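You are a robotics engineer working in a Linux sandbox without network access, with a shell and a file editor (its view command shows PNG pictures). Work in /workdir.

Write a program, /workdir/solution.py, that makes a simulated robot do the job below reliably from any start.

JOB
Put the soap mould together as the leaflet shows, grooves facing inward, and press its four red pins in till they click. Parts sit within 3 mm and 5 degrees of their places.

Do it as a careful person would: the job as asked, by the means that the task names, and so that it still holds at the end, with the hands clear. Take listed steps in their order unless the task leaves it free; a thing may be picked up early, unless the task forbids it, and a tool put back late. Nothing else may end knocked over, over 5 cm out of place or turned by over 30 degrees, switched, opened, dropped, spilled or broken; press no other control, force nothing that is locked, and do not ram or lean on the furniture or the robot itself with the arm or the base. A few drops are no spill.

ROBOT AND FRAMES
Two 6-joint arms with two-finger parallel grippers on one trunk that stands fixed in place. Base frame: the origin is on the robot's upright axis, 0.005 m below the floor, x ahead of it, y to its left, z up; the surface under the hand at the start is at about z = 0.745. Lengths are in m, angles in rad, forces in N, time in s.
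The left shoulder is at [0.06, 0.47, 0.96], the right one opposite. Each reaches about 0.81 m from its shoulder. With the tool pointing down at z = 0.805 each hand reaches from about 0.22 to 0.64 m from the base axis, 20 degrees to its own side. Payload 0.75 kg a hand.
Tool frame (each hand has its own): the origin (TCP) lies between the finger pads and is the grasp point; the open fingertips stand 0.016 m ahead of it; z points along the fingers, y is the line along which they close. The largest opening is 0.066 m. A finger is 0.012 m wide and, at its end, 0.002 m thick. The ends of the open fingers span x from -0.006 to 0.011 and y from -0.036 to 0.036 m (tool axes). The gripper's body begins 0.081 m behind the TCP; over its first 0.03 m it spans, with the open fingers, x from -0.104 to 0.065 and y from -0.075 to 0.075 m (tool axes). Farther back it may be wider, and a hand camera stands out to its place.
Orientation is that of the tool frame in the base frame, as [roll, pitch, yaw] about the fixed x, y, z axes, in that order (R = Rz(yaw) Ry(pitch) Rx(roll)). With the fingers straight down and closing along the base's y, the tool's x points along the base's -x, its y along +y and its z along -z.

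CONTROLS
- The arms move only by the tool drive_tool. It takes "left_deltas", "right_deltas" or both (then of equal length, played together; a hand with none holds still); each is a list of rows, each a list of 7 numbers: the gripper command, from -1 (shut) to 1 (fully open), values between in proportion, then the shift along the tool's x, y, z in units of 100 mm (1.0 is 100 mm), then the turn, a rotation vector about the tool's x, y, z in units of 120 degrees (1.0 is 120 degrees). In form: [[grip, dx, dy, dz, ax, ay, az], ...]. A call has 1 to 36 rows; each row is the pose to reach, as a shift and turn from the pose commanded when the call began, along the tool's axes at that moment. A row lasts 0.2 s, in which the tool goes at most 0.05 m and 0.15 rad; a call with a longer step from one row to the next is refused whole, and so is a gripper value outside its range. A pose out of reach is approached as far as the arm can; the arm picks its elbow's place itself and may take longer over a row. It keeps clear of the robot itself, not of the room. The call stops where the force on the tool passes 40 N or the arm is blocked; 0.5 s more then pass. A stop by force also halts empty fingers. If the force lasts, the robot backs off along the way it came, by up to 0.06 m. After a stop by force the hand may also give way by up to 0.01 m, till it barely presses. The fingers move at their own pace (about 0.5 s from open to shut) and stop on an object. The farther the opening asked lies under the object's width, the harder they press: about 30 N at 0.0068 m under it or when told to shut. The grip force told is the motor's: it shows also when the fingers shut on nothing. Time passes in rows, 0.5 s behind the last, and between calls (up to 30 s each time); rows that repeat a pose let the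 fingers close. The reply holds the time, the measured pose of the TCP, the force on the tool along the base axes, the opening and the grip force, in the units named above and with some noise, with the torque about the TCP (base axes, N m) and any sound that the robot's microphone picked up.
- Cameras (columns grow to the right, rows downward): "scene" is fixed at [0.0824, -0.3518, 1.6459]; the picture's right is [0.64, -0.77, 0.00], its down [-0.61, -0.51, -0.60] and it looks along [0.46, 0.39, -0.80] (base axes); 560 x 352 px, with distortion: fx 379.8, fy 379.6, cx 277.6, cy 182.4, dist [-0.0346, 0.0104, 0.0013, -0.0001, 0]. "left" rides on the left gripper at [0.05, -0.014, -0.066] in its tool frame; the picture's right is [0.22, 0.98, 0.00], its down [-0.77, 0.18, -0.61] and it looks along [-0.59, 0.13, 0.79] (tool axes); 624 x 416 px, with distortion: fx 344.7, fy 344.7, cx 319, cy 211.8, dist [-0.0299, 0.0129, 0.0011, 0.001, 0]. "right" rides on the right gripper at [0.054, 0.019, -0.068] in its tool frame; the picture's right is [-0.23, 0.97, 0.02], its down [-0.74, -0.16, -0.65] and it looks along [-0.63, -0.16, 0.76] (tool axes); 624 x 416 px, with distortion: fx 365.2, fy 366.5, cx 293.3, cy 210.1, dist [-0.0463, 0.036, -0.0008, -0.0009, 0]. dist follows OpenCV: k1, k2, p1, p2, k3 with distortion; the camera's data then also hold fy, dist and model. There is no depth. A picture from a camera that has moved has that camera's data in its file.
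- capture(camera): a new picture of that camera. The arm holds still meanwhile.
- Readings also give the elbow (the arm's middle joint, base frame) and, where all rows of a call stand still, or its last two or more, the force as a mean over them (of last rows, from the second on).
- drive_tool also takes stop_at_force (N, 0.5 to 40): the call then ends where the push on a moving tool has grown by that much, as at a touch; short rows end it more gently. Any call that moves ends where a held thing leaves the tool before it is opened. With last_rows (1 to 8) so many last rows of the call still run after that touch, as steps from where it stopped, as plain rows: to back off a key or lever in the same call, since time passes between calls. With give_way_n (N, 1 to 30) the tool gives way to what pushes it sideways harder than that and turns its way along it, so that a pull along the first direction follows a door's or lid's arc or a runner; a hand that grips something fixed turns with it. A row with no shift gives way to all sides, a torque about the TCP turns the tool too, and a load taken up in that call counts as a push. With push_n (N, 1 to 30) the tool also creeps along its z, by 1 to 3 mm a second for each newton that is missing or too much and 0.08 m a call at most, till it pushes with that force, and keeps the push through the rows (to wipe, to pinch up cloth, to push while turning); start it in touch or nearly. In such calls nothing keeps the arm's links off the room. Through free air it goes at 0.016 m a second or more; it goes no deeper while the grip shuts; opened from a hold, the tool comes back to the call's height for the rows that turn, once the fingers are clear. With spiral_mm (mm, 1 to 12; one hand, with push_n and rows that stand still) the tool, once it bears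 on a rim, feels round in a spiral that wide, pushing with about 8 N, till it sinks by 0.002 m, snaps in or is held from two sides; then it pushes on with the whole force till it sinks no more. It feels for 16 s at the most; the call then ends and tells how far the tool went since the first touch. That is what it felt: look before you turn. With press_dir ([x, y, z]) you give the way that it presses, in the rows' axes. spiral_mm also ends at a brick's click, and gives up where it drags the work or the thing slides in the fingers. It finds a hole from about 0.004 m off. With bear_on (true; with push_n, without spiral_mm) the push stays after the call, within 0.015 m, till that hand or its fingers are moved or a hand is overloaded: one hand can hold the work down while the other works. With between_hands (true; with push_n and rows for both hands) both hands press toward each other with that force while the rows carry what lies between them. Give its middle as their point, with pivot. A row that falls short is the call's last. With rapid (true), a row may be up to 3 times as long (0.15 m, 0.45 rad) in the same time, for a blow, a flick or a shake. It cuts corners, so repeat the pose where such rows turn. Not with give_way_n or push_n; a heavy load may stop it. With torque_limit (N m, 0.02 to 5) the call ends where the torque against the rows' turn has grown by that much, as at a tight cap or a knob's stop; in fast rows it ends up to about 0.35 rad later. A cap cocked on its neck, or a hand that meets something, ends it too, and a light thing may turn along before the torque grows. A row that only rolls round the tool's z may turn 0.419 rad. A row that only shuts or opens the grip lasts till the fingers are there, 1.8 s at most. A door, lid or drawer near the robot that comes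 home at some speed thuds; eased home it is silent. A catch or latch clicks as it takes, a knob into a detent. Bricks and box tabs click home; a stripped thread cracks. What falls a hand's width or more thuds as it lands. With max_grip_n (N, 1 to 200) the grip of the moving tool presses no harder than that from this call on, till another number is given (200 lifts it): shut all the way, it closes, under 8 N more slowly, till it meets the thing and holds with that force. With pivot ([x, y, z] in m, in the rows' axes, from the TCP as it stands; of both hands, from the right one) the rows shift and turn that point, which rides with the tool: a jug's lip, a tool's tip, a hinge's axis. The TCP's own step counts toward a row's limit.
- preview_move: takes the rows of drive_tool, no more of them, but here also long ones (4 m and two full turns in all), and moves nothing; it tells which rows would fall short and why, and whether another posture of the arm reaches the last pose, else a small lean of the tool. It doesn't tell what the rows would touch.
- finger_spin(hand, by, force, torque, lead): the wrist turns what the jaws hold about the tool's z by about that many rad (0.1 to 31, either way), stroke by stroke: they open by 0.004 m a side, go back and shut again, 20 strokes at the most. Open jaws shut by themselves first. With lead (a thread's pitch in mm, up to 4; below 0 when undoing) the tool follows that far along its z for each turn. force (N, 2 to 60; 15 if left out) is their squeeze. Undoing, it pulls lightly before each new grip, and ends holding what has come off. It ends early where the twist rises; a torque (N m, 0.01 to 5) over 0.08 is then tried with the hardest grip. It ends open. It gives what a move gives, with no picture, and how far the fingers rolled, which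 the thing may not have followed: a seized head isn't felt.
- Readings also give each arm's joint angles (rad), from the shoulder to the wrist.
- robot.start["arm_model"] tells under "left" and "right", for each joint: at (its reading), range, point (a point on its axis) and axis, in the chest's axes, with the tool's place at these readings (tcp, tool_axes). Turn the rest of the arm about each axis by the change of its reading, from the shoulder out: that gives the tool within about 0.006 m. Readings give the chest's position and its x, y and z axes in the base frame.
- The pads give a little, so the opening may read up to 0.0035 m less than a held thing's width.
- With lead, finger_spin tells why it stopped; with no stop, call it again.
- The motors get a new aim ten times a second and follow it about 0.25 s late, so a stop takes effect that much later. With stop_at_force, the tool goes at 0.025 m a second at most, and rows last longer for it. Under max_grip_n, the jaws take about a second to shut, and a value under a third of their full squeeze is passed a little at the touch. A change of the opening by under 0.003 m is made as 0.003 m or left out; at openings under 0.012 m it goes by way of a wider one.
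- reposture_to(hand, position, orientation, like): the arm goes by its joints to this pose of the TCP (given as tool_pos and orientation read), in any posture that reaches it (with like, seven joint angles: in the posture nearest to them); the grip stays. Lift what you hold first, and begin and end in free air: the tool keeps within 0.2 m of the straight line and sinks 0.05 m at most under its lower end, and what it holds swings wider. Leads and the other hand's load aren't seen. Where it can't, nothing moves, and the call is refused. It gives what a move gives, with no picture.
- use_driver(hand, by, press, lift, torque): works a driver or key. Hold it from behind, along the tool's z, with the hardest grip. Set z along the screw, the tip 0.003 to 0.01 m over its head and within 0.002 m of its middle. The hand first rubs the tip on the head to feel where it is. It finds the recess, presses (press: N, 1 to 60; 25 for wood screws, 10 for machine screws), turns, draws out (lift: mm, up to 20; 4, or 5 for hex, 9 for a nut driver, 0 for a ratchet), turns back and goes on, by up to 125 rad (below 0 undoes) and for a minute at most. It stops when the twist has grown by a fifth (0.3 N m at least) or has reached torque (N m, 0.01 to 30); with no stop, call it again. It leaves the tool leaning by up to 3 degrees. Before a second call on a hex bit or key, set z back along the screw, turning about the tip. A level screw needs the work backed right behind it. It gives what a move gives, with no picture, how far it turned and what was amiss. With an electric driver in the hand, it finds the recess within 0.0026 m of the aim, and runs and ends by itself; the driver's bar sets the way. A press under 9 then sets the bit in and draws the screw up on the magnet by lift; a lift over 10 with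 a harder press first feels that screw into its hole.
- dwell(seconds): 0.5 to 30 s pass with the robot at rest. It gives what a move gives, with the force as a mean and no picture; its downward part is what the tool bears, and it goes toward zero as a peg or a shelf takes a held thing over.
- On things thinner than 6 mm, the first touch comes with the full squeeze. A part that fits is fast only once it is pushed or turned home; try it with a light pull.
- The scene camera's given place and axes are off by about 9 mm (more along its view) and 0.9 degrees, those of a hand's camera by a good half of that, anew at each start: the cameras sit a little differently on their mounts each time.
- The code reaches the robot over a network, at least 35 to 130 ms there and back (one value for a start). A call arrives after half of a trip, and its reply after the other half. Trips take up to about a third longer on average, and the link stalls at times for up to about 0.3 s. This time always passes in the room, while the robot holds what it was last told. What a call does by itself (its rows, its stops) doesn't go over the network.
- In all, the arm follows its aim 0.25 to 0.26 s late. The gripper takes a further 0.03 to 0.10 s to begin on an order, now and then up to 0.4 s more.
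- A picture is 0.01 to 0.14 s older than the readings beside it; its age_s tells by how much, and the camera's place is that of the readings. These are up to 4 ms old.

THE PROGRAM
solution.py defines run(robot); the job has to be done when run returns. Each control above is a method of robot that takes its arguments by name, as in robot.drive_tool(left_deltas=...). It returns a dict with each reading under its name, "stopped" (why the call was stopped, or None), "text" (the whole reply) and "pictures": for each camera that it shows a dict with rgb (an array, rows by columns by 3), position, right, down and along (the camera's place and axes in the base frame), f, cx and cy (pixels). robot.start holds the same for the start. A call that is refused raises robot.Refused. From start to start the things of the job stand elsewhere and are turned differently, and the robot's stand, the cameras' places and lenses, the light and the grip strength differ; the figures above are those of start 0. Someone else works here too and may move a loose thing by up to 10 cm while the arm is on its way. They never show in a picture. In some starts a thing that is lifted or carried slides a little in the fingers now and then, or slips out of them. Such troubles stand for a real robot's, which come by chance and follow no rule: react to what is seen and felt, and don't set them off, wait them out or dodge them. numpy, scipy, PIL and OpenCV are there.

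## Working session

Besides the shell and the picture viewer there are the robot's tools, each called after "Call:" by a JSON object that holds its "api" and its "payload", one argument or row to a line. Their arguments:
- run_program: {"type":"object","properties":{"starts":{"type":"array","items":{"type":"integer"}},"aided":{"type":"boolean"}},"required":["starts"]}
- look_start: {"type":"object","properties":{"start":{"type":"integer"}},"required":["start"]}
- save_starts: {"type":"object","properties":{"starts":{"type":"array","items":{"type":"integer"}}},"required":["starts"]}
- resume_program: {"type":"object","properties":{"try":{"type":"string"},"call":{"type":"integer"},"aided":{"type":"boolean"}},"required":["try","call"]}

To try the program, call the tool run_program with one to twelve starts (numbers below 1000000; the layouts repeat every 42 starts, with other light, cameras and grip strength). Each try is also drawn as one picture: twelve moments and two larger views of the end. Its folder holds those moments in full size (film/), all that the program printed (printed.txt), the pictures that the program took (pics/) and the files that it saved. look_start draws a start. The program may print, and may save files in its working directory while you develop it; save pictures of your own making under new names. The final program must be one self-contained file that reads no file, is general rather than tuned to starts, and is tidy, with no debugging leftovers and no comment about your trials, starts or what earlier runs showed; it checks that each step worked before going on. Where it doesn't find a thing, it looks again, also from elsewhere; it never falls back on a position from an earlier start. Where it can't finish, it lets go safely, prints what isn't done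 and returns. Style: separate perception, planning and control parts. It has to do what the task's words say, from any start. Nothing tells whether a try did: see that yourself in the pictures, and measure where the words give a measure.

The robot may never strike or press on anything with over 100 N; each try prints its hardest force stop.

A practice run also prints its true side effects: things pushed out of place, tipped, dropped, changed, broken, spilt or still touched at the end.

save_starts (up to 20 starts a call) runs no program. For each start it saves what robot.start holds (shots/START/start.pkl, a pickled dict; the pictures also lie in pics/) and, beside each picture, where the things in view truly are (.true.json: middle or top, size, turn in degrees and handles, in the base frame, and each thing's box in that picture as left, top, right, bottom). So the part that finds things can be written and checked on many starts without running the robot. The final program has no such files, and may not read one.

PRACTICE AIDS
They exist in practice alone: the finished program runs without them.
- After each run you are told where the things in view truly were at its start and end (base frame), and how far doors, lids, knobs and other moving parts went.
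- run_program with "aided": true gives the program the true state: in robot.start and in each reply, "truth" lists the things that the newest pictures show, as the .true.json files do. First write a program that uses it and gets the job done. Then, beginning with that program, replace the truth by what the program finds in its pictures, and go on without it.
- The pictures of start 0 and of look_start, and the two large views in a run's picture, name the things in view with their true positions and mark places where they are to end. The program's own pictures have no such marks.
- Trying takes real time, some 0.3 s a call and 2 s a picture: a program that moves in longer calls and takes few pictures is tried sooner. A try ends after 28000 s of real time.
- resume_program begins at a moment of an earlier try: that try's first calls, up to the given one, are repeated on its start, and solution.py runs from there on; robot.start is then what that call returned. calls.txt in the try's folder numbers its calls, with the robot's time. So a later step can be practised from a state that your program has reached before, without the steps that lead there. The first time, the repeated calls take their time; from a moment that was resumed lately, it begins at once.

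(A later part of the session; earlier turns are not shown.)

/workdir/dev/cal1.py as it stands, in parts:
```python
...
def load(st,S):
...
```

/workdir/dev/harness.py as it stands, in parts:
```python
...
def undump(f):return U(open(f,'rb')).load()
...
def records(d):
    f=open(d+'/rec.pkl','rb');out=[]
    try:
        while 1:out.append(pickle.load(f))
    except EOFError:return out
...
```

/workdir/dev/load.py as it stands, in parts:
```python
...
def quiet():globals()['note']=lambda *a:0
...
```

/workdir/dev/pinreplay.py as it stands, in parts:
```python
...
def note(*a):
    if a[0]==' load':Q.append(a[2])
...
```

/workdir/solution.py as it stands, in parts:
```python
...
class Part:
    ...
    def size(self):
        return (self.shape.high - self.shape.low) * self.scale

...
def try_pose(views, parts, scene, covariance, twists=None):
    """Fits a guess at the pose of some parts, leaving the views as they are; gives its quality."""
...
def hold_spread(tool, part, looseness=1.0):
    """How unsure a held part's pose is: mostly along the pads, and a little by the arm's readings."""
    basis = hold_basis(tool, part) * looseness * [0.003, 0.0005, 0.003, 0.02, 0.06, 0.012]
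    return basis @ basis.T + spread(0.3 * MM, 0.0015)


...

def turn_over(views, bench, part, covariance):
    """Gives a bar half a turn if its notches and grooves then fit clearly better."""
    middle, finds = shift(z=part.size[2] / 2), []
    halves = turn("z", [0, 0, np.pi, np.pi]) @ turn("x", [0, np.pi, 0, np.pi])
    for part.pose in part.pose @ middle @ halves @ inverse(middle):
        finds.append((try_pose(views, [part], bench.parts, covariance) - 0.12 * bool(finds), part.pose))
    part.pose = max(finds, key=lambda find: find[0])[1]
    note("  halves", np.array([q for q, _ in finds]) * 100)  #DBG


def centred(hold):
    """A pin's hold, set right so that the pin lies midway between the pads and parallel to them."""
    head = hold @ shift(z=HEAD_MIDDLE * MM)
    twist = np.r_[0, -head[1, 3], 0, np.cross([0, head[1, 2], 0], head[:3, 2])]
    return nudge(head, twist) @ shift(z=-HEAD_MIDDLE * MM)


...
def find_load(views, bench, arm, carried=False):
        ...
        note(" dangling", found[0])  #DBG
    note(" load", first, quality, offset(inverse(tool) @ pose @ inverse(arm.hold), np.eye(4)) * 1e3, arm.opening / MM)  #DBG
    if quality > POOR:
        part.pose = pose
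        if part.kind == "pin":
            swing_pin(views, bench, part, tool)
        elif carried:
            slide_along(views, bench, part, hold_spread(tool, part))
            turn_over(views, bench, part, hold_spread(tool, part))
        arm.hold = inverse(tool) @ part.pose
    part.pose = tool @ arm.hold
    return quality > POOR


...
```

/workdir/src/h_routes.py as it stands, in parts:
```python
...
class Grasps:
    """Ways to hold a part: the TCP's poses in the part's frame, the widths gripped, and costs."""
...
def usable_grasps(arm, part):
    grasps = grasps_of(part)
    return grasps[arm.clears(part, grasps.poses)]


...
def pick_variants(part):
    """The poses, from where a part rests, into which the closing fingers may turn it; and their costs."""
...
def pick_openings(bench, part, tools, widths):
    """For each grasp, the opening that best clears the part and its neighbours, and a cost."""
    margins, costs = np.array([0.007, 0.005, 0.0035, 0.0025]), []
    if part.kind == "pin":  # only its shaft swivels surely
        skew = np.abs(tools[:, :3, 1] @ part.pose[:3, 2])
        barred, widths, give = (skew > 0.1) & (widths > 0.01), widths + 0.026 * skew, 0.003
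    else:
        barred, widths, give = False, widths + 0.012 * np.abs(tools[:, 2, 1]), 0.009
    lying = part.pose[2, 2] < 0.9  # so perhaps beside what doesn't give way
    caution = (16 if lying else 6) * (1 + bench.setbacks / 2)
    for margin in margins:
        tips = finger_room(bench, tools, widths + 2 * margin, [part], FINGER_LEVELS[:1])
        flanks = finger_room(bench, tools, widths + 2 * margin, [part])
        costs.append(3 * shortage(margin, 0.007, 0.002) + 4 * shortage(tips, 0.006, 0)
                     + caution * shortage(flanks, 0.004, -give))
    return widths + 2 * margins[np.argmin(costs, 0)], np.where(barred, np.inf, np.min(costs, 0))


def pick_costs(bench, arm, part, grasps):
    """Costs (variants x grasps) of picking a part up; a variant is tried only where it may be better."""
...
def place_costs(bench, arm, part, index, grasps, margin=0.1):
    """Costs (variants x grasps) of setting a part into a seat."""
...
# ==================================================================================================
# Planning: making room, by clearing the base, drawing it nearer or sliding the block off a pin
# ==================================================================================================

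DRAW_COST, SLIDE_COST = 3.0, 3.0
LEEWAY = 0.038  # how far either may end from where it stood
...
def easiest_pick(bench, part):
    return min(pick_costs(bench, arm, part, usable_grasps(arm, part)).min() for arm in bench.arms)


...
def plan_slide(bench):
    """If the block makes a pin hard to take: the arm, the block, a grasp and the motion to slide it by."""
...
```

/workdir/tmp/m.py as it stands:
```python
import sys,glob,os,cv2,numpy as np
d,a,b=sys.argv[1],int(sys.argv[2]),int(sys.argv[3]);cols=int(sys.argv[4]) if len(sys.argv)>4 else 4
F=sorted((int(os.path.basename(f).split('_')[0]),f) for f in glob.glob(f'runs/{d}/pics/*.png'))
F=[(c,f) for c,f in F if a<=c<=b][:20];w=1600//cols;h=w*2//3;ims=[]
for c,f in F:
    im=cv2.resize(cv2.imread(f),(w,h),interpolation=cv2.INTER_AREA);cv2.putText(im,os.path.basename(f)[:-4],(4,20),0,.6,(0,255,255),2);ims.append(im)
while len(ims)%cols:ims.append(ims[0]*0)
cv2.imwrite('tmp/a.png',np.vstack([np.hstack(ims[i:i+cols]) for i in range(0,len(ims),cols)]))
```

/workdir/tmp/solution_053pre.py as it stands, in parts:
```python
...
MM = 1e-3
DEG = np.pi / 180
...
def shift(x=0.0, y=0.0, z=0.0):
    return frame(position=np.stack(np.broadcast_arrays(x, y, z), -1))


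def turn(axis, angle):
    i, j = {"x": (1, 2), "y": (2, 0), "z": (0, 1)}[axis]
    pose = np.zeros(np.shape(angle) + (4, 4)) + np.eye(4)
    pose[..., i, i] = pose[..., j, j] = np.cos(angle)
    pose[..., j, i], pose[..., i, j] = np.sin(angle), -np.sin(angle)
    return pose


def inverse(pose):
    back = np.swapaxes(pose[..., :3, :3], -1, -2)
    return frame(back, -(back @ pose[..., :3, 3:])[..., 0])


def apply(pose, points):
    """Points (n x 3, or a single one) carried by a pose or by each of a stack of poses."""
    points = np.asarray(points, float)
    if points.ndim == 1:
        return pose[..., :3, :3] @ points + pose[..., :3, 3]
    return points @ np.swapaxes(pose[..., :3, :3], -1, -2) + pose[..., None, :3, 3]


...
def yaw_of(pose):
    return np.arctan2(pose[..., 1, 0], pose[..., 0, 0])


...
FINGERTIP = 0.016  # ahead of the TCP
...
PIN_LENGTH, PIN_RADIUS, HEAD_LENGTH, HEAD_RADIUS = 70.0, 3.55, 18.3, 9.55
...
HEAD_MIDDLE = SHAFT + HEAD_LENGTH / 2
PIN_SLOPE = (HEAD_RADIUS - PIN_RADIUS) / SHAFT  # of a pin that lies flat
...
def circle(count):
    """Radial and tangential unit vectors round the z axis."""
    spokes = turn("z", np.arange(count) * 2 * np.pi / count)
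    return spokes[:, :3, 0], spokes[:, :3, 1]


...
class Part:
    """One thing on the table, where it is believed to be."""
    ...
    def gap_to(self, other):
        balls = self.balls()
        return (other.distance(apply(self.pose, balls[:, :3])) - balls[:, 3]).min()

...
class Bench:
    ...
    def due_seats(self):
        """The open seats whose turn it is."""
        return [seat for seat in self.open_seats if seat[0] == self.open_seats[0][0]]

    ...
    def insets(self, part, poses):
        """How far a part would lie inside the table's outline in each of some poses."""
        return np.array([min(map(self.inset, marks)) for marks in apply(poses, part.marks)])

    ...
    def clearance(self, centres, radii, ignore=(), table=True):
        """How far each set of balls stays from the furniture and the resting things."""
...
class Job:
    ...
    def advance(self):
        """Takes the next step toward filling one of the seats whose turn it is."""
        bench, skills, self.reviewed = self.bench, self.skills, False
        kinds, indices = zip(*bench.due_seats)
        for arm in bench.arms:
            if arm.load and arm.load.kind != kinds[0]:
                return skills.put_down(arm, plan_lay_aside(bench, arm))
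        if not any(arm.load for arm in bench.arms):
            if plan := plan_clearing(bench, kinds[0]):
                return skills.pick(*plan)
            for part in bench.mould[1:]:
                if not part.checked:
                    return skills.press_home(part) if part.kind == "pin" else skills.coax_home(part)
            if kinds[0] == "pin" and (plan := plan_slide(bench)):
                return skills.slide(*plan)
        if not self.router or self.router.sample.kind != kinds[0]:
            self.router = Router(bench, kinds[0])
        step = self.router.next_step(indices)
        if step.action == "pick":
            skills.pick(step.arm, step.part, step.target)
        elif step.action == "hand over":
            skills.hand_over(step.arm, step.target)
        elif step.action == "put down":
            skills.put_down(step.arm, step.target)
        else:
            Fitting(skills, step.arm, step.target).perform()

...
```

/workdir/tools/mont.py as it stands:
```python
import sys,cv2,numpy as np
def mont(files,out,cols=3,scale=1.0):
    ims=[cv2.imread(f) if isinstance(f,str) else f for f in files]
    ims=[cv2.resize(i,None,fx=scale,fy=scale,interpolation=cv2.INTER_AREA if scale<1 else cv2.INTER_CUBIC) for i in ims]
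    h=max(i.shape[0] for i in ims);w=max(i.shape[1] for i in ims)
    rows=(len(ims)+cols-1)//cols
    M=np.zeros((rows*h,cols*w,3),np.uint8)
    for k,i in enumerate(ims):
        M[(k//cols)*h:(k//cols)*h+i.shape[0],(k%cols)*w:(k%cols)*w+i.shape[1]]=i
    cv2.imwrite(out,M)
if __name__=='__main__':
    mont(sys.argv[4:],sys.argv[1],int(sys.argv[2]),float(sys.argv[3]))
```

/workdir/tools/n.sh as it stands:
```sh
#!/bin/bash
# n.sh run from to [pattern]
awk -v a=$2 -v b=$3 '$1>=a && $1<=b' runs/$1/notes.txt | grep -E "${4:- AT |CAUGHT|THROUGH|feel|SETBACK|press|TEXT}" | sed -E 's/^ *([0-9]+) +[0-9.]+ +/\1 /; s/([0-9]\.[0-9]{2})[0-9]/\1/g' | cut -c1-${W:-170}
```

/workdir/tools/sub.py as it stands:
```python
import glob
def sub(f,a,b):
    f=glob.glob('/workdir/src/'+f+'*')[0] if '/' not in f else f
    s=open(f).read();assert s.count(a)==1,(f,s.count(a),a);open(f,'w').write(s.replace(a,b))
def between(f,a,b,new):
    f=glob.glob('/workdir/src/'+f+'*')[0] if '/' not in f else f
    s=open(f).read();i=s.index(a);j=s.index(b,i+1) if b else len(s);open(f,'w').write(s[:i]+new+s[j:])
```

```bash
cd /workdir && export OPENBLAS_NUM_THREADS=1 && cat > tmp/t.py <<'EOF'
exec(open('/workdir/dev/load.py').read());quiet()
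for f in ['runs/053_start297/ck_0635_step7.pkl']+sorted(glob.glob('runs/053_start294/ck_09*step7.pkl'))[-1:]:
    j=undump(f);b=j.bench
    print(f,b.base.pose[:3,3]/MM,yaw_of(b.base.pose)/DEG,b.base.size/2/MM,b.base.scale)
    for p in b.loose:
        if p.kind in('pin','block','holder'):
            L=inverse(b.base.pose)@p.pose
            print(p.kind,p.quality,p.middle/MM,'in base: tip',L[:3,3]/MM,'top',apply(inverse(b.base.pose),p.top)/MM,[(q.kind,round(p.gap_to(q)/MM,1)) for q in b.parts if q is not p and p.gap_to(q)<.04])
            if p.kind=='pin':
                for a in b.arms:
                    G=usable_grasps(a,p);c=pick_costs(b,a,p,G);print(a.side,c.min())
    print([ (a.side,place_costs(b,a,Part('pin',np.eye(4),b.base.scale),b.due_seats[0][1],usable_grasps(a,Part('pin',np.eye(4),b.base.scale))).min()) for a in b.arms])
EOF
python tmp/t.py; python tmp/m.py 053_start297 403 405; sed -n 215,275p src/h_routes.py
```

```text
runs/053_start297/ck_0635_step7.pkl [538.65  11.25 744.69] -72.19868356941487 [145.36 112.43  10.44] 1.0115418110364116
holder 1.0 [ 585.01 -269.69  754.08] in base: tip [281.66 -41.75  -0.03] top [281.66 -41.75  18.79] [('long divider', np.float64(-7.3)), ('short divider', np.float64(-7.3)), ('short divider', np.float64(-10.1)), ('short divider', np.float64(-4.5)), ('long divider', np.float64(-4.6)), ('short divider', np.float64(-9.9))]
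block 0.7378961061190238 [368.25 -29.27 761.02] in base: tip [ -13.51 -174.63    0.13] top [ -13.51 -174.62   32.5 ] [('base', np.float64(28.4))]
pin 0.6474525931615147 [444.53 -85.42 751.25] in base: tip [  28.42 -114.41    2.44] top [  98.11 -123.91   10.65] [('base', np.float64(-1.2)), ('short wall', np.float64(17.4)), ('long wall', np.float64(23.4)), ('pin', np.float64(33.3))]
left inf
right inf
[('left', np.float64(inf)), ('right', np.float64(1.8785596578913653))]
runs/053_start294/ck_0995_step7.pkl [612.42  37.87 744.39] -60.353823328880665 [144.08 111.44  10.35] 1.002647710268495
holder 1.0 [ 512.73 -288.1   753.75] in base: tip [ 233.98 -247.88   -0.01] top [ 233.99 -247.88   18.64] [('long divider', np.float64(-4.9)), ('long divider', np.float64(-6.0)), ('short divider', np.float64(-9.8)), ('short divider', np.float64(-6.8)), ('short divider', np.float64(-5.0)), ('short divider', np.float64(-9.5))]
block 0.7308032450130586 [326.73  33.72 760.33] in base: tip [-137.73 -250.35   -0.09] top [-137.69 -250.34   31.99] []
pin 0.6564973722017804 [ 385.67 -188.66  750.82] in base: tip [  90.66 -343.48    2.5 ] top [  78.76 -274.75   10.33] [('long divider', np.float64(7.9))]
left inf
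right 0.0
[('left', np.float64(inf)), ('right', np.float64(inf))]
def touching_poses(bench, part, spot, way, opening):
    """Poses in which a finger touches a part at a spot, or with its flank near it; openings and costs."""
    azimuth, tilt, roll = grid(np.arange(0, 360, 15), np.arange(5, 56, 7), np.arange(0, 360, 20)).T * DEG
    tools = turn("z", azimuth) @ turn("y", np.pi - tilt) @ turn("z", roll)
    corners = apply(tools, finger_points(opening, FINGER_LEVELS[:1])[0])
    tools[:, :3, 3] = spot - corners[range(len(tools)), (corners @ way).argmax(1)]
    tools = tools[np.max([joint_margin(arm.solve(tools)) for arm in bench.arms], 0) > 0]
    edges = finger_points(opening, np.arange(FINGERTIP, -0.04, -0.003)).reshape(-1, 3)
    skin = apply(tools, np.r_[edges, edges * [0.3, 1, 1]]) - spot
    ahead, thickness = skin @ way, np.abs(way @ part.pose[:3, :3]) @ part.size
    aside = skin - ahead[..., None] * way
    facing = (part.distance(spot + 0.004 * way + aside) < 0.001) & (ahead < thickness + 2 * STAND_OFF)
    depths = facing * (ahead + 0.06 * length(aside))
    wedging = (depths / (length(aside) + 0.001)).max(1)
    costs = 6 * shortage(-wedging, 0, -0.7) + depths.max(1) / 0.004 + 2 * (1 + tools[:, 2, 2])
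    return shift(*np.outer(-way, (facing * ahead).max(1))) @ tools, np.full(len(tools), opening), costs


def plan_push(bench, part, spots, step):
    """The arm, its pose and its opening to push a part by a step at the first spot that suits; or None."""
    options = [touching_poses(bench, part, spot, unit(step), opening)
               for spot in spots for opening in (0, 0.045)]
    tools, openings, costs = map(np.concatenate, zip(*options))
    costs += np.repeat(np.arange(len(options)) // 2, [len(option[0]) for option in options]) ** 2 / 20
    lowest = lowest_tip(tools, openings) - bench.base.pose[2, 3] - BOARD[2] * MM
    costs += 0.8 * (openings > 0) + shortage(lowest, 0.005, -0.008)
    costs += np.abs(lowest) / 0.015  # lest the part tip over
    for way in (step, -STAND_OFF * unit(step)):
        tools, openings, costs = (each[np.isfinite(costs)] for each in (tools, openings, costs))
        costs += shortage(finger_room(bench, shift(*way) @ tools, openings, [part]), 0.006, 0.002)
    costs = np.array([costs + reach_costs(arm, tools, 0.06) + 0.2 * stretch_costs(arm, tools)
                      + body_costs(bench, arm, tools, 0.006) + bench.whim(len(tools)) for arm in bench.arms])
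    if not np.isfinite(costs).any():
        return None
    hand, k = np.unravel_index(costs.argmin(), costs.shape)
    note(" push plan", costs.min(), hand, openings[k], part.pose[:3, :3].T @ tools[k, :3, 2], part.pose[:3, :3].T @ tools[k, :3, 1], apply(inverse(part.pose) @ tools[k], [0, openings[k] / 2, FINGERTIP]) / MM)  #DBG
    return bench.arms[hand], tools[k], openings[k]


def helpful_pushes(bench, wall):
    """Pushes that may make a short wall drop home: their merit, part, spots, way and length."""
    mates = [part for part in bench.mould if part.kind == "long wall"]
    proper, actual = bench.crossings(wall.kind, wall.seat, (LAP, "long wall"))
    along, across, sunk = apply(inverse(wall.pose), actual).T / wall.scale / MM
    sides, lodged = np.sign(along), sunk < 3
    overhangs, misses = CORNER_Y - np.abs(along), bench.misses(wall) / MM
    splays = ((actual - proper) * unit(proper - proper.mean(0))).sum(1) / MM
    note(" STUCK", "overhang", overhangs, "across", across, "sunk", sunk, "splay", splays)  #DBG
    for k, (mate, side) in enumerate(zip(mates, sides)):
        if lodged.any():
            room = overhangs[k] + splays[k] + LINER_PLAY + NOTCH_PLAY
            end = [[side * wall.shape.high[0] / MM, 0, 18 + sunk[k] * 0.8]]
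            yield min(side * (sides * overhangs)[lodged].mean(), room), wall, end, [-side, 0, 0], room
        if lodged[k]:
            room, end = splays[k] + LINER_PLAY, np.sign(apply(inverse(mate.pose), actual[k])[0])
            spots = grid(end * np.array([85, 55, 20, -20, 127]), [-WALL_THICKNESS / 2], (12, 34))
            yield min(-overhangs[k], room), mate, spots, [0, 1, 0], room
        on_liner, inward = 2 < LAP - sunk[k] < 7, misses[int(side > 0), 1]
        if not lodged.any() and LAP - sunk[k] > 2:
            yield -0.5 * on_liner, wall, [[side * 62, 0, WALL_HEIGHT]], [0, 0, -1], 3
        for way in (-1, 1) if lodged[k] else (-1,) if on_liner else (1,) if inward < -4 else ():Traceback (most recent call last):
  File "/workdir/tmp/m.py", line 8, in <module>
    cv2.imwrite('tmp/a.png',np.vstack([np.hstack(ims[i:i+cols]) for i in range(0,len(ims),cols)]))
                            ~~~~~~~~~^^^^^^^^^^^^^^^^^^^^^^^^^^^^^^^^^^^^^^^^^^^^^^^^^^^^^^^^^^^^
    return _nx.concatenate(arrs, 0, dtype=dtype, casting=casting)
           ~~~~~~~~~~~~~~~^^^^^^^^^^^^^^^^^^^^^^^^^^^^^^^^^^^^^^^
ValueError: need at least one array to concatenate
```

View /workdir/tmp/a.png

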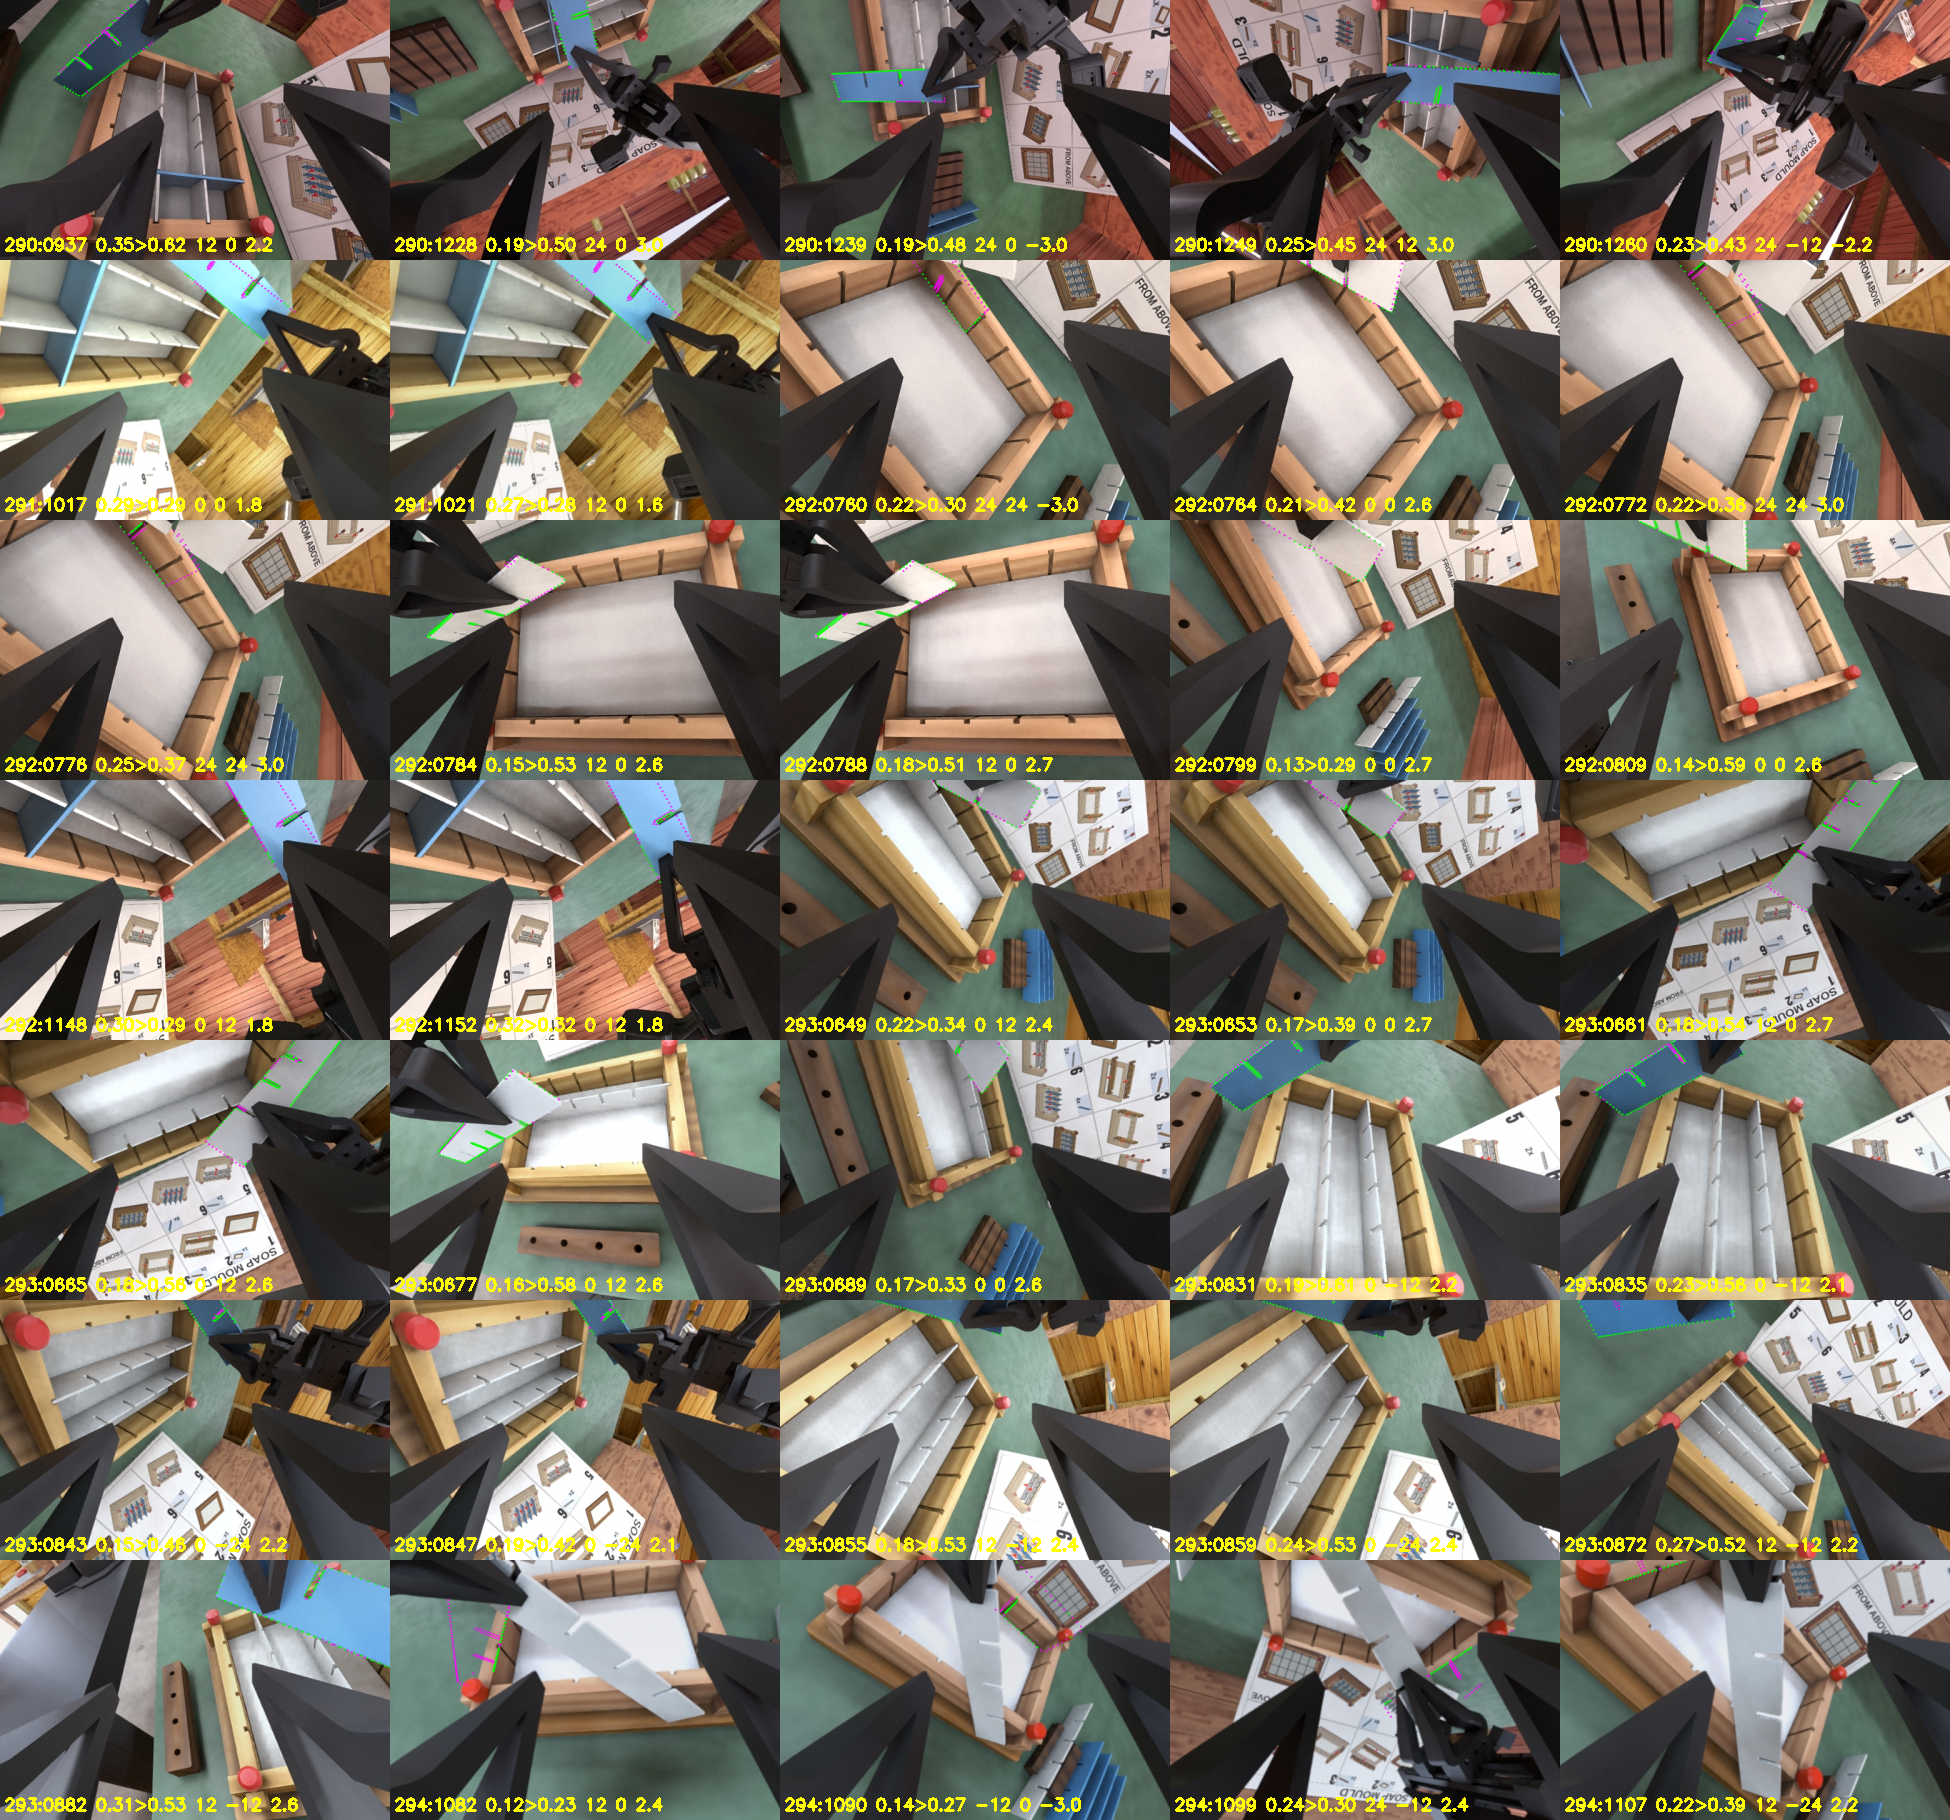

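```bash
cd /workdir && export OPENBLAS_NUM_THREADS=1 && cp tmp/solution_053pre.py solution.py; W=200 tools/n.sh 053_start297 300 405 "slide|ROUTE|follow pin|grip" | grep -v " slide \[" | head -20; W=200 tools/n.sh 053_start297 300 405 "block slide"; cat > tmp/t.py <<'EOF'
exec(open('/workdir/dev/load.py').read());quiet()
last=None
for c,n,kw,r in records('runs/053_start297'):
    if c>440:break
    T=[(t['name'][-5:],tuple(np.round(t['centre'][:2],3).tolist()),round(t['yaw'])) for t in r.get('truth') or [] if t['name'] in('locking pin','pin block') and abs(t['centre'][1]+.07)<.1 and t['centre'][0]<.46]
    for t in T:
        if last is None:last=set()
        if t not in last:print(c,t);last.add(t)
    if any(t[0]=='g pin' for t in T):seen=c;print(c,end=' ') if c>300 else 0
EOF
python tmp/t.py; cat tmp/m.py; ls runs/053_start297/pics | sed -n '1,3p;200,203p'
```

```text
336 ROUTE 0.3 pin pick L h58 a48u at [357.2 193.3]
338 follow pin 1 0.60 [-0.2 0.2 -0.1 1.0 0.5 4.6]
338 follow pin 1 0.60 [0.6 -0.2 -0.0 0.1 -0.1 -4.9]
340 follow pin 1 0.64 [0.2 0.3 -0.1 0.7 0.3 3.5]
340 follow pin 1 0.68 [0.3 0.1 -0.1 0.8 -1.3 -2.2]
344 grip 17.90 19.32 25.50
347 ROUTE 0.4 pin fit L 0
402 ROUTE 1.2 pin pick R h59 a60d at [407.2 -87.0]
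404 follow pin 1 0.05 [-9.7 -3.1 -0.0 0.0 0.0 64.8]
0 ('g pin', (0.405, -0.089), 94)
0 ('block', (0.363, -0.016), -80)
102 ('g pin', (0.437, -0.089), -169)
102 ('block', (0.398, -0.025), -81)
103 ('g pin', (0.439, -0.089), -170)
301 302 303 304 305 306 307 308 309 310 311 312 313 314 315 316 317 318 319 320 321 322 323 324 325 326 327 ('block', (0.399, -0.024), -80)
327 328 ('block', (0.399, -0.022), -80)
328 329 330 331 ('g pin', (0.441, -0.088), -170)
331 ('block', (0.402, -0.02), -78)
331 332 333 ('block', (0.402, -0.019), -77)
333 334 335 336 337 338 339 340 341 342 343 344 345 346 347 348 349 350 351 352 353 354 355 356 357 358 359 360 361 362 363 364 365 366 367 368 369 370 371 372 373 374 375 376 377 378 379 380 381 382 383 384 385 386 387 388 389 390 391 392 393 394 395 396 397 398 399 400 401 402 403 404 405 406 407 408 409 410 411 412 413 414 415 416 417 418 419 420 421 422 423 424 425 426 427 428 429 430 431 432 433 434 435 436 437 438 439 440 import sys,glob,os,cv2,numpy as np
d,a,b=sys.argv[1],int(sys.argv[2]),int(sys.argv[3]);cols=int(sys.argv[4]) if len(sys.argv)>4 else 4
F=sorted((int(os.path.basename(f).split('_')[0]),f) for f in glob.glob(f'runs/{d}/pics/*.png'))
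F=[(c,f) for c,f in F if a<=c<=b][:20];w=1600//cols;h=w*2//3;ims=[]
for c,f in F:
    im=cv2.resize(cv2.imread(f),(w,h),interpolation=cv2.INTER_AREA);cv2.putText(im,os.path.basename(f)[:-4],(4,20),0,.6,(0,255,255),2);ims.append(im)
while len(ims)%cols:ims.append(ims[0]*0)
cv2.imwrite('tmp/a.png',np.vstack([np.hstack(ims[i:i+cols]) for i in range(0,len(ims),cols)]))
000_left.json
000_left.png
000_right.json
291_left.png
299_right.json
299_right.png
300_left.json
```

```bash
cd /workdir && export OPENBLAS_NUM_THREADS=1 && cat > tmp/scan.py <<'EOF'
exec(open('/workdir/dev/load.py').read());quiet()
j=undump('runs/053_start297/ck_0635_step7.pkl');b=j.bench
p=[q for q in b.loose if q.kind=='pin'][0]
def best():
    r=[]
    for a in b.arms:
        G=usable_grasps(a,p);c=pick_costs(b,a,p,G);k=np.unravel_index(c.argmin(),c.shape);r.append((c.min(),k[0]))
    return min(r)
t=time.time();print('as is',best(),time.time()-t)
b.parts=[q for q in b.parts if q.kind not in('holder','long divider','short divider','block')]
sx,sy,_=b.base.size/2
for name,E in (('near',shift(.05,-sy)),('right',shift(sx,-.03)@turn('z',np.pi/2)),('left',shift(-sx,-.03)@turn('z',-np.pi/2))):
    row=[]
    for ang in (0,-3,-7,-12,-20,-45,-90,10,30,90,180,183,187,192,200,170):
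        P=turn('z',ang*DEG)@shift(z=.0025)@turn('y',np.pi/2-PIN_SLOPE)@shift(z=-.04)
        pts=apply(P,np.array([[0,0,.001],[0,0,.052],[0,0,.069]]));r=np.array([.0025,.0096,.0096])*abs(np.cos(ang*DEG))
        p.pose=b.base.pose@E@shift(y=-(pts[:,1]+r).max())@P
        c,k=best();row.append(f'{ang}:{c:.0f}/{k}')
    print(name,' '.join(row),flush=True)
EOF
python tmp/scan.py
```

```text
as is (np.float64(inf), np.int64(0)) 0.721203088760376
near 0:19/4 -3:inf/0 -7:inf/0 -12:inf/0 -20:5/2 -45:1/0 -90:0/0 10:6/2 30:1/0 90:1/0 180:19/3 183:inf/0 187:inf/0 192:inf/0 200:4/1 170:6/1
right 0:20/4 -3:inf/0 -7:inf/0 -12:inf/0 -20:6/4 -45:2/0 -90:1/0 10:7/2 30:5/2 90:3/1 180:inf/0 183:inf/0 187:inf/0 192:inf/0 200:5/1 170:11/1
left 0:19/4 -3:inf/0 -7:inf/0 -12:inf/0 -20:3/0 -45:1/0 -90:0/0 10:6/2 30:1/0 90:1/0 180:19/3 183:inf/0 187:inf/0 192:inf/0 200:4/1 170:6/3
```

```bash
cd /workdir && export OPENBLAS_NUM_THREADS=1 && cat > tmp/e.py <<'EOF'
exec(open('tools/sub.py').read())
sub('h_','''        skew = np.abs(tools[:, :3, 1] @ part.pose[:3, 2])
''','''        skew = np.abs(tools[:, :3, 1] @ part.pose[:3, 2])
        skew[skew > 0.99] = 0  # a pinch from end to end of the head
''')
sub('h_','''# Planning: making room, by clearing the base, drawing it nearer or sliding the block off a pin''','''# Planning: making room, by clearing the base, drawing it nearer or sliding things apart''')
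open('src/h_routes.py','a').write('''

def plan_freeing(bench):
    """If a pin lies too close along something: the arm, the pin, a pinch on its head and a motion."""
    for pin in [part for part in bench.loose if part.kind == "pin" and bench.setbacks]:
        if easiest_pick(bench, pin) > FREEING_COST:
            poses = shift(PIN_RADIUS * MM, 0, HEAD_MIDDLE * MM * pin.scale) @ turn("y", -np.pi / 2)
            poses = poses @ turn("z", [-np.pi / 2, np.pi / 2]) @ shift(z=-FINGERTIP)
            pinches = Grasps(poses, np.full(2, HEAD_LENGTH * MM * pin.scale), np.zeros(2))
            costs = np.array([pick_costs(bench, arm, pin, pinches).min(0) for arm in bench.arms])
            motions, balls = shift(*circle(24)[0].T[:, None] * np.c_[0.006:0.024:4j]), pin.balls()
            rooms = bench.clearance(apply(motions @ pin.pose, balls[:, :3]), balls[:, 3], [pin], table=False)
            safe = bench.insets(pin, motions[-1] @ pin.pose) > min(*bench.insets(pin, pin.pose[None]), 0.04)
            gains = np.where(safe, rooms.sum(0), 0)
            note(" freeing", costs, gains / MM)  #DBG
            if np.isfinite(costs.min()) and gains.max() > 0:
                hand, k = np.unravel_index(costs.argmin(), costs.shape)
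                return bench.arms[hand], pin, pinches[k], motions[-1, gains.argmax()]
    return None
''')
sub('h_','DRAW_COST, SLIDE_COST = 3.0, 3.0','DRAW_COST, SLIDE_COST, FREEING_COST = 3.0, 3.0, 15.0')
sub('k_','(plan := plan_slide(bench)):','(plan := plan_slide(bench) or plan_freeing(bench)):')
EOF
python tmp/e.py; cat > tmp/scan.py <<'EOF'
exec(open('/workdir/dev/load.py').read());quiet()
j=undump('runs/053_start297/ck_0635_step7.pkl');b=j.bench
p=[q for q in b.loose if q.kind=='pin'][0]
def best():
    r=plan_freeing(b)
    if not r:return None
    a,_,g,m=r;c=pick_costs(b,a,p,g[None]);t=p.pose@pick_variants(p)[0][c.argmin()]@g.poses
    return a.side[0],round(float(c.min()),1),(b.base.pose[:3,:3].T@t[:3,2]).round(1).tolist(),(b.base.pose[:3,:3].T@m[:3,3]/MM)[:2].round().tolist(),round(float(pick_openings(b,p,t[None],g.widths[None])[0][0]/MM))
print('as is',b.setbacks,best())
b.parts=[q for q in b.parts if q.kind not in('holder','long divider','short divider','block')]
sx,sy,_=b.base.size/2
for name,E in (('near',shift(.05,-sy)),('right',shift(sx,-.03)@turn('z',np.pi/2)),('left',shift(-sx,-.03)@turn('z',-np.pi/2))):
    for ang in (0,-7,187,192):
        P=turn('z',ang*DEG)@shift(z=.0025)@turn('y',np.pi/2-PIN_SLOPE)@shift(z=-.04)
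        pts=apply(P,np.array([[0,0,.001],[0,0,.052],[0,0,.069]]));r=np.array([.0025,.0096,.0096])*abs(np.cos(ang*DEG))
        p.pose=b.base.pose@E@shift(y=-(pts[:,1]+r).max())@P
        print(name,ang,best(),flush=True)
EOF
python tmp/scan.py
```

```text
as is 1 ('r', 2.4, [0.2, 0.5, -0.9], [-1.0, -24.0], 33)
near 0 ('r', 1.2, [0.1, 0.2, -1.0], [-1.0, -24.0], 33)
near -7 ('r', 1.9, [0.2, 0.3, -0.9], [-1.0, -24.0], 33)
near 187 ('r', 2.4, [-0.2, 0.3, -0.9], [-1.0, -24.0], 33)
near 192 ('r', 1.0, [-0.2, 0.2, -1.0], [-1.0, -24.0], 33)
right 0 ('r', 2.3, [-0.2, 0.1, -1.0], [24.0, -1.0], 33)
right -7 ('r', 2.6, [-0.3, 0.2, -0.9], [24.0, -1.0], 33)
right 187 None
right 192 None
left 0 ('l', 1.2, [0.2, -0.1, -1.0], [-24.0, 1.0], 33)
left -7 ('l', 1.9, [0.3, -0.2, -0.9], [-24.0, 1.0], 33)
left 187 ('l', 2.6, [0.3, 0.2, -0.9], [-24.0, 1.0], 33)
left 192 ('l', 1.0, [0.2, 0.2, -1.0], [-24.0, 1.0], 33)
```

```bash
cd /workdir && export OPENBLAS_NUM_THREADS=1 && python tools/build.py 'resume=runs/053_start297/ck_0635_step7*' stop=8
```

```text
{'resume': '/workdir/runs/053_start297/ck_0635_step7.pkl', 'stop': '8'}
3333 lines
```

Call:
{"api": "resume_program", "payload": {
  "try": "053_start297",
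  "call": 635,
  "aided": true
}}

```text
start 297: the program ran to its end; ended at 1190 s after 71 calls; force stops 0; side effects: none; picture: runs/054_start297/film.png
truly, at the start (base frame, m): long mould wall middle [0.557, 0.395, 0.766], turned 19.0 degrees; short mould wall middle [0.417, 0.311, 0.766], turned 14.0 degrees; long mould wall middle [0.521, 0.269, 0.766], turned 9.0 degrees; short mould wall middle [0.487, 0.466, 0.766], turned 6.0 degrees; long divider middle [0.563, -0.203, 0.772], turned -166.0 degrees; long divider middle [0.57, -0.231, 0.772], turned -166.0 degrees; short divider middle [0.577, -0.259, 0.772], turned -166.0 degrees; short divider middle [0.584, -0.287, 0.772], turned -166.0 degrees; short divider middle [0.591, -0.316, 0.772], turned -166.0 degrees; short divider middle [0.598, -0.344, 0.772], turned -166.0 degrees; locking pin middle [0.356, 0.192, 0.752], turned 93.0 degrees; locking pin middle [0.387, 0.224, 0.752], turned 53.0 degrees; locking pin middle [0.407, -0.258, 0.752], turned -147.0 degrees; locking pin middle [0.405, -0.089, 0.752], turned 94.0 degrees; pin block middle [0.363, -0.016, 0.761], turned -80.0 degrees; mould base middle [0.537, 0.009, 0.756], turned -72.0 degrees
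truly, at the end (base frame, m): long mould wall middle [0.458, -0.017, 0.783], turned -72.0 degrees; short mould wall middle [0.572, -0.101, 0.783], turned 18.0 degrees; long mould wall middle [0.616, 0.034, 0.783], turned 108.0 degrees; short mould wall middle [0.502, 0.119, 0.783], turned -162.0 degrees; long divider middle [0.564, -0.203, 0.772], turned -166.0 degrees; long divider middle [0.58, -0.229, 0.772], turned -167.0 degrees; short divider middle [0.577, -0.259, 0.772], turned -166.0 degrees; short divider middle [0.584, -0.287, 0.772], turned -166.0 degrees; short divider middle [0.591, -0.316, 0.772], turned -166.0 degrees; short divider middle [0.598, -0.344, 0.772], turned -166.0 degrees; locking pin middle [0.582, 0.144, 0.789], turned 120.0 degrees; locking pin middle [0.423, 0.093, 0.788], turned 81.0 degrees; locking pin middle [0.652, -0.076, 0.788], turned -23.0 degrees; mould base middle [0.537, 0.009, 0.756], turned -72.0 degrees; soap mould leaflet middle [0.879, -0.031, 0.878], turned -95.0 degrees; divider holder middle [0.581, -0.273, 0.754], turned -76.0 degrees
```

```bash
cd /workdir && export OPENBLAS_NUM_THREADS=1 && python tools/build.py final >/dev/null; W=150 tools/n.sh 054_start297 0 99999 "ROUTE|grip|SETBACK|follow pin|TEXT" ; for s in 290 293 294 296 297 298; do awk '/ROUTE/{k=$5" "$6} /halves/{gsub(/[\[\]]/," ");print '$s',$1,k,$4,$5,$6,$7}' runs/053_start$s/notes.txt; done > tmp/h.txt; python - <<'EOF'
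import numpy as np,collections
D=collections.defaultdict(list)
for l in open('/workdir/tmp/h.txt'):
    w=l.split();q=np.array(w[4:],float);g=q[1:]+12-q[0];D[' '.join(w[2:4])].append(g.max())
    if g.max()>6:print(l.strip())
for k,v in D.items():print(k,len(v),np.round(np.percentile(v,[0,25,50,75,90,100]),1))
EOF
```

```text
637 follow pin 1 0.63 [0.1 0.4 0.0 -0.4 -0.0 -6.8]
639 follow pin 1 0.68 [0.1 -0.0 -0.0 0.3 0.1 -2.0]
642 grip 17.50 18.51 26.10
645 ROUTE 3.2 pin pick R h59 a60d at [423.1 -92.7]
647 follow pin 1 0.65 [-0.1 -0.3 -0.1 0.8 0.2 20.2]
649 follow pin 1 0.70 [-0.8 -0.1 -0.1 1.1 0.2 5.2]
654 grip 17.90 19.32 25.90
655 ROUTE 1.4 pin fit R 1
703 TEXT None ['heard: snap']
296 971 short divider 30.8 41.2 18.8 41.2
long wall 18 [-24.8 -11.6  -7.4  -4.9  -2.5   4. ]
short wall 22 [-10.7  -8.1  -5.5  -4.3  -3.3  -2. ]
long divider 18 [0. 0. 0. 0. 0. 0.]
short divider 38 [-0.1  0.   0.   0.   0.  22.4]
```

```bash
cd /workdir && export OPENBLAS_NUM_THREADS=1 && cat > tmp/e.py <<'EOF'
exec(open('tools/sub.py').read())
between('f_','def turn_over(','def centred(','''def turn_over(views, bench, divider, covariance):
    """Takes a divider to be the other way up if its slots then fit clearly better."""
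    finds = []
    for divider.pose in (divider.pose, divider.pose @ shift(z=divider.size[2]) @ turn("x", np.pi)):
        finds.append((try_pose(views, [divider], bench.parts, covariance) - 0.12 * bool(finds), divider.pose))
    divider.pose = max(finds, key=lambda find: find[0])[1]
    note("  halves", np.array([q for q, _ in finds]) * 100)  #DBG


''')
sub('f_','''            turn_over(views, bench, part, hold_spread(tool, part))
''','''            if "divider" in part.kind:
                turn_over(views, bench, part, hold_spread(tool, part))
''')
EOF
python tmp/e.py; python tools/build.py final && python tmp/lint.py && cp solution.py tmp/solution_055.py && rm -rf src_055 && cp -r src src_055; grep -n "DBG\|harness\|note(\|keep(\|checkpoint" solution.py | head; python -c "import solution"; rm -f runs/053*/k_*.pkl; df -h . | tail -1
```

```text
3268 lines
unused globals ['run']
unused methods ['run']
unused attrs set()
undefined top self
unused local outline {'eye'}
long lines [] trailing []
[]
/dev/vda        252G   37G   45G  45% /
```

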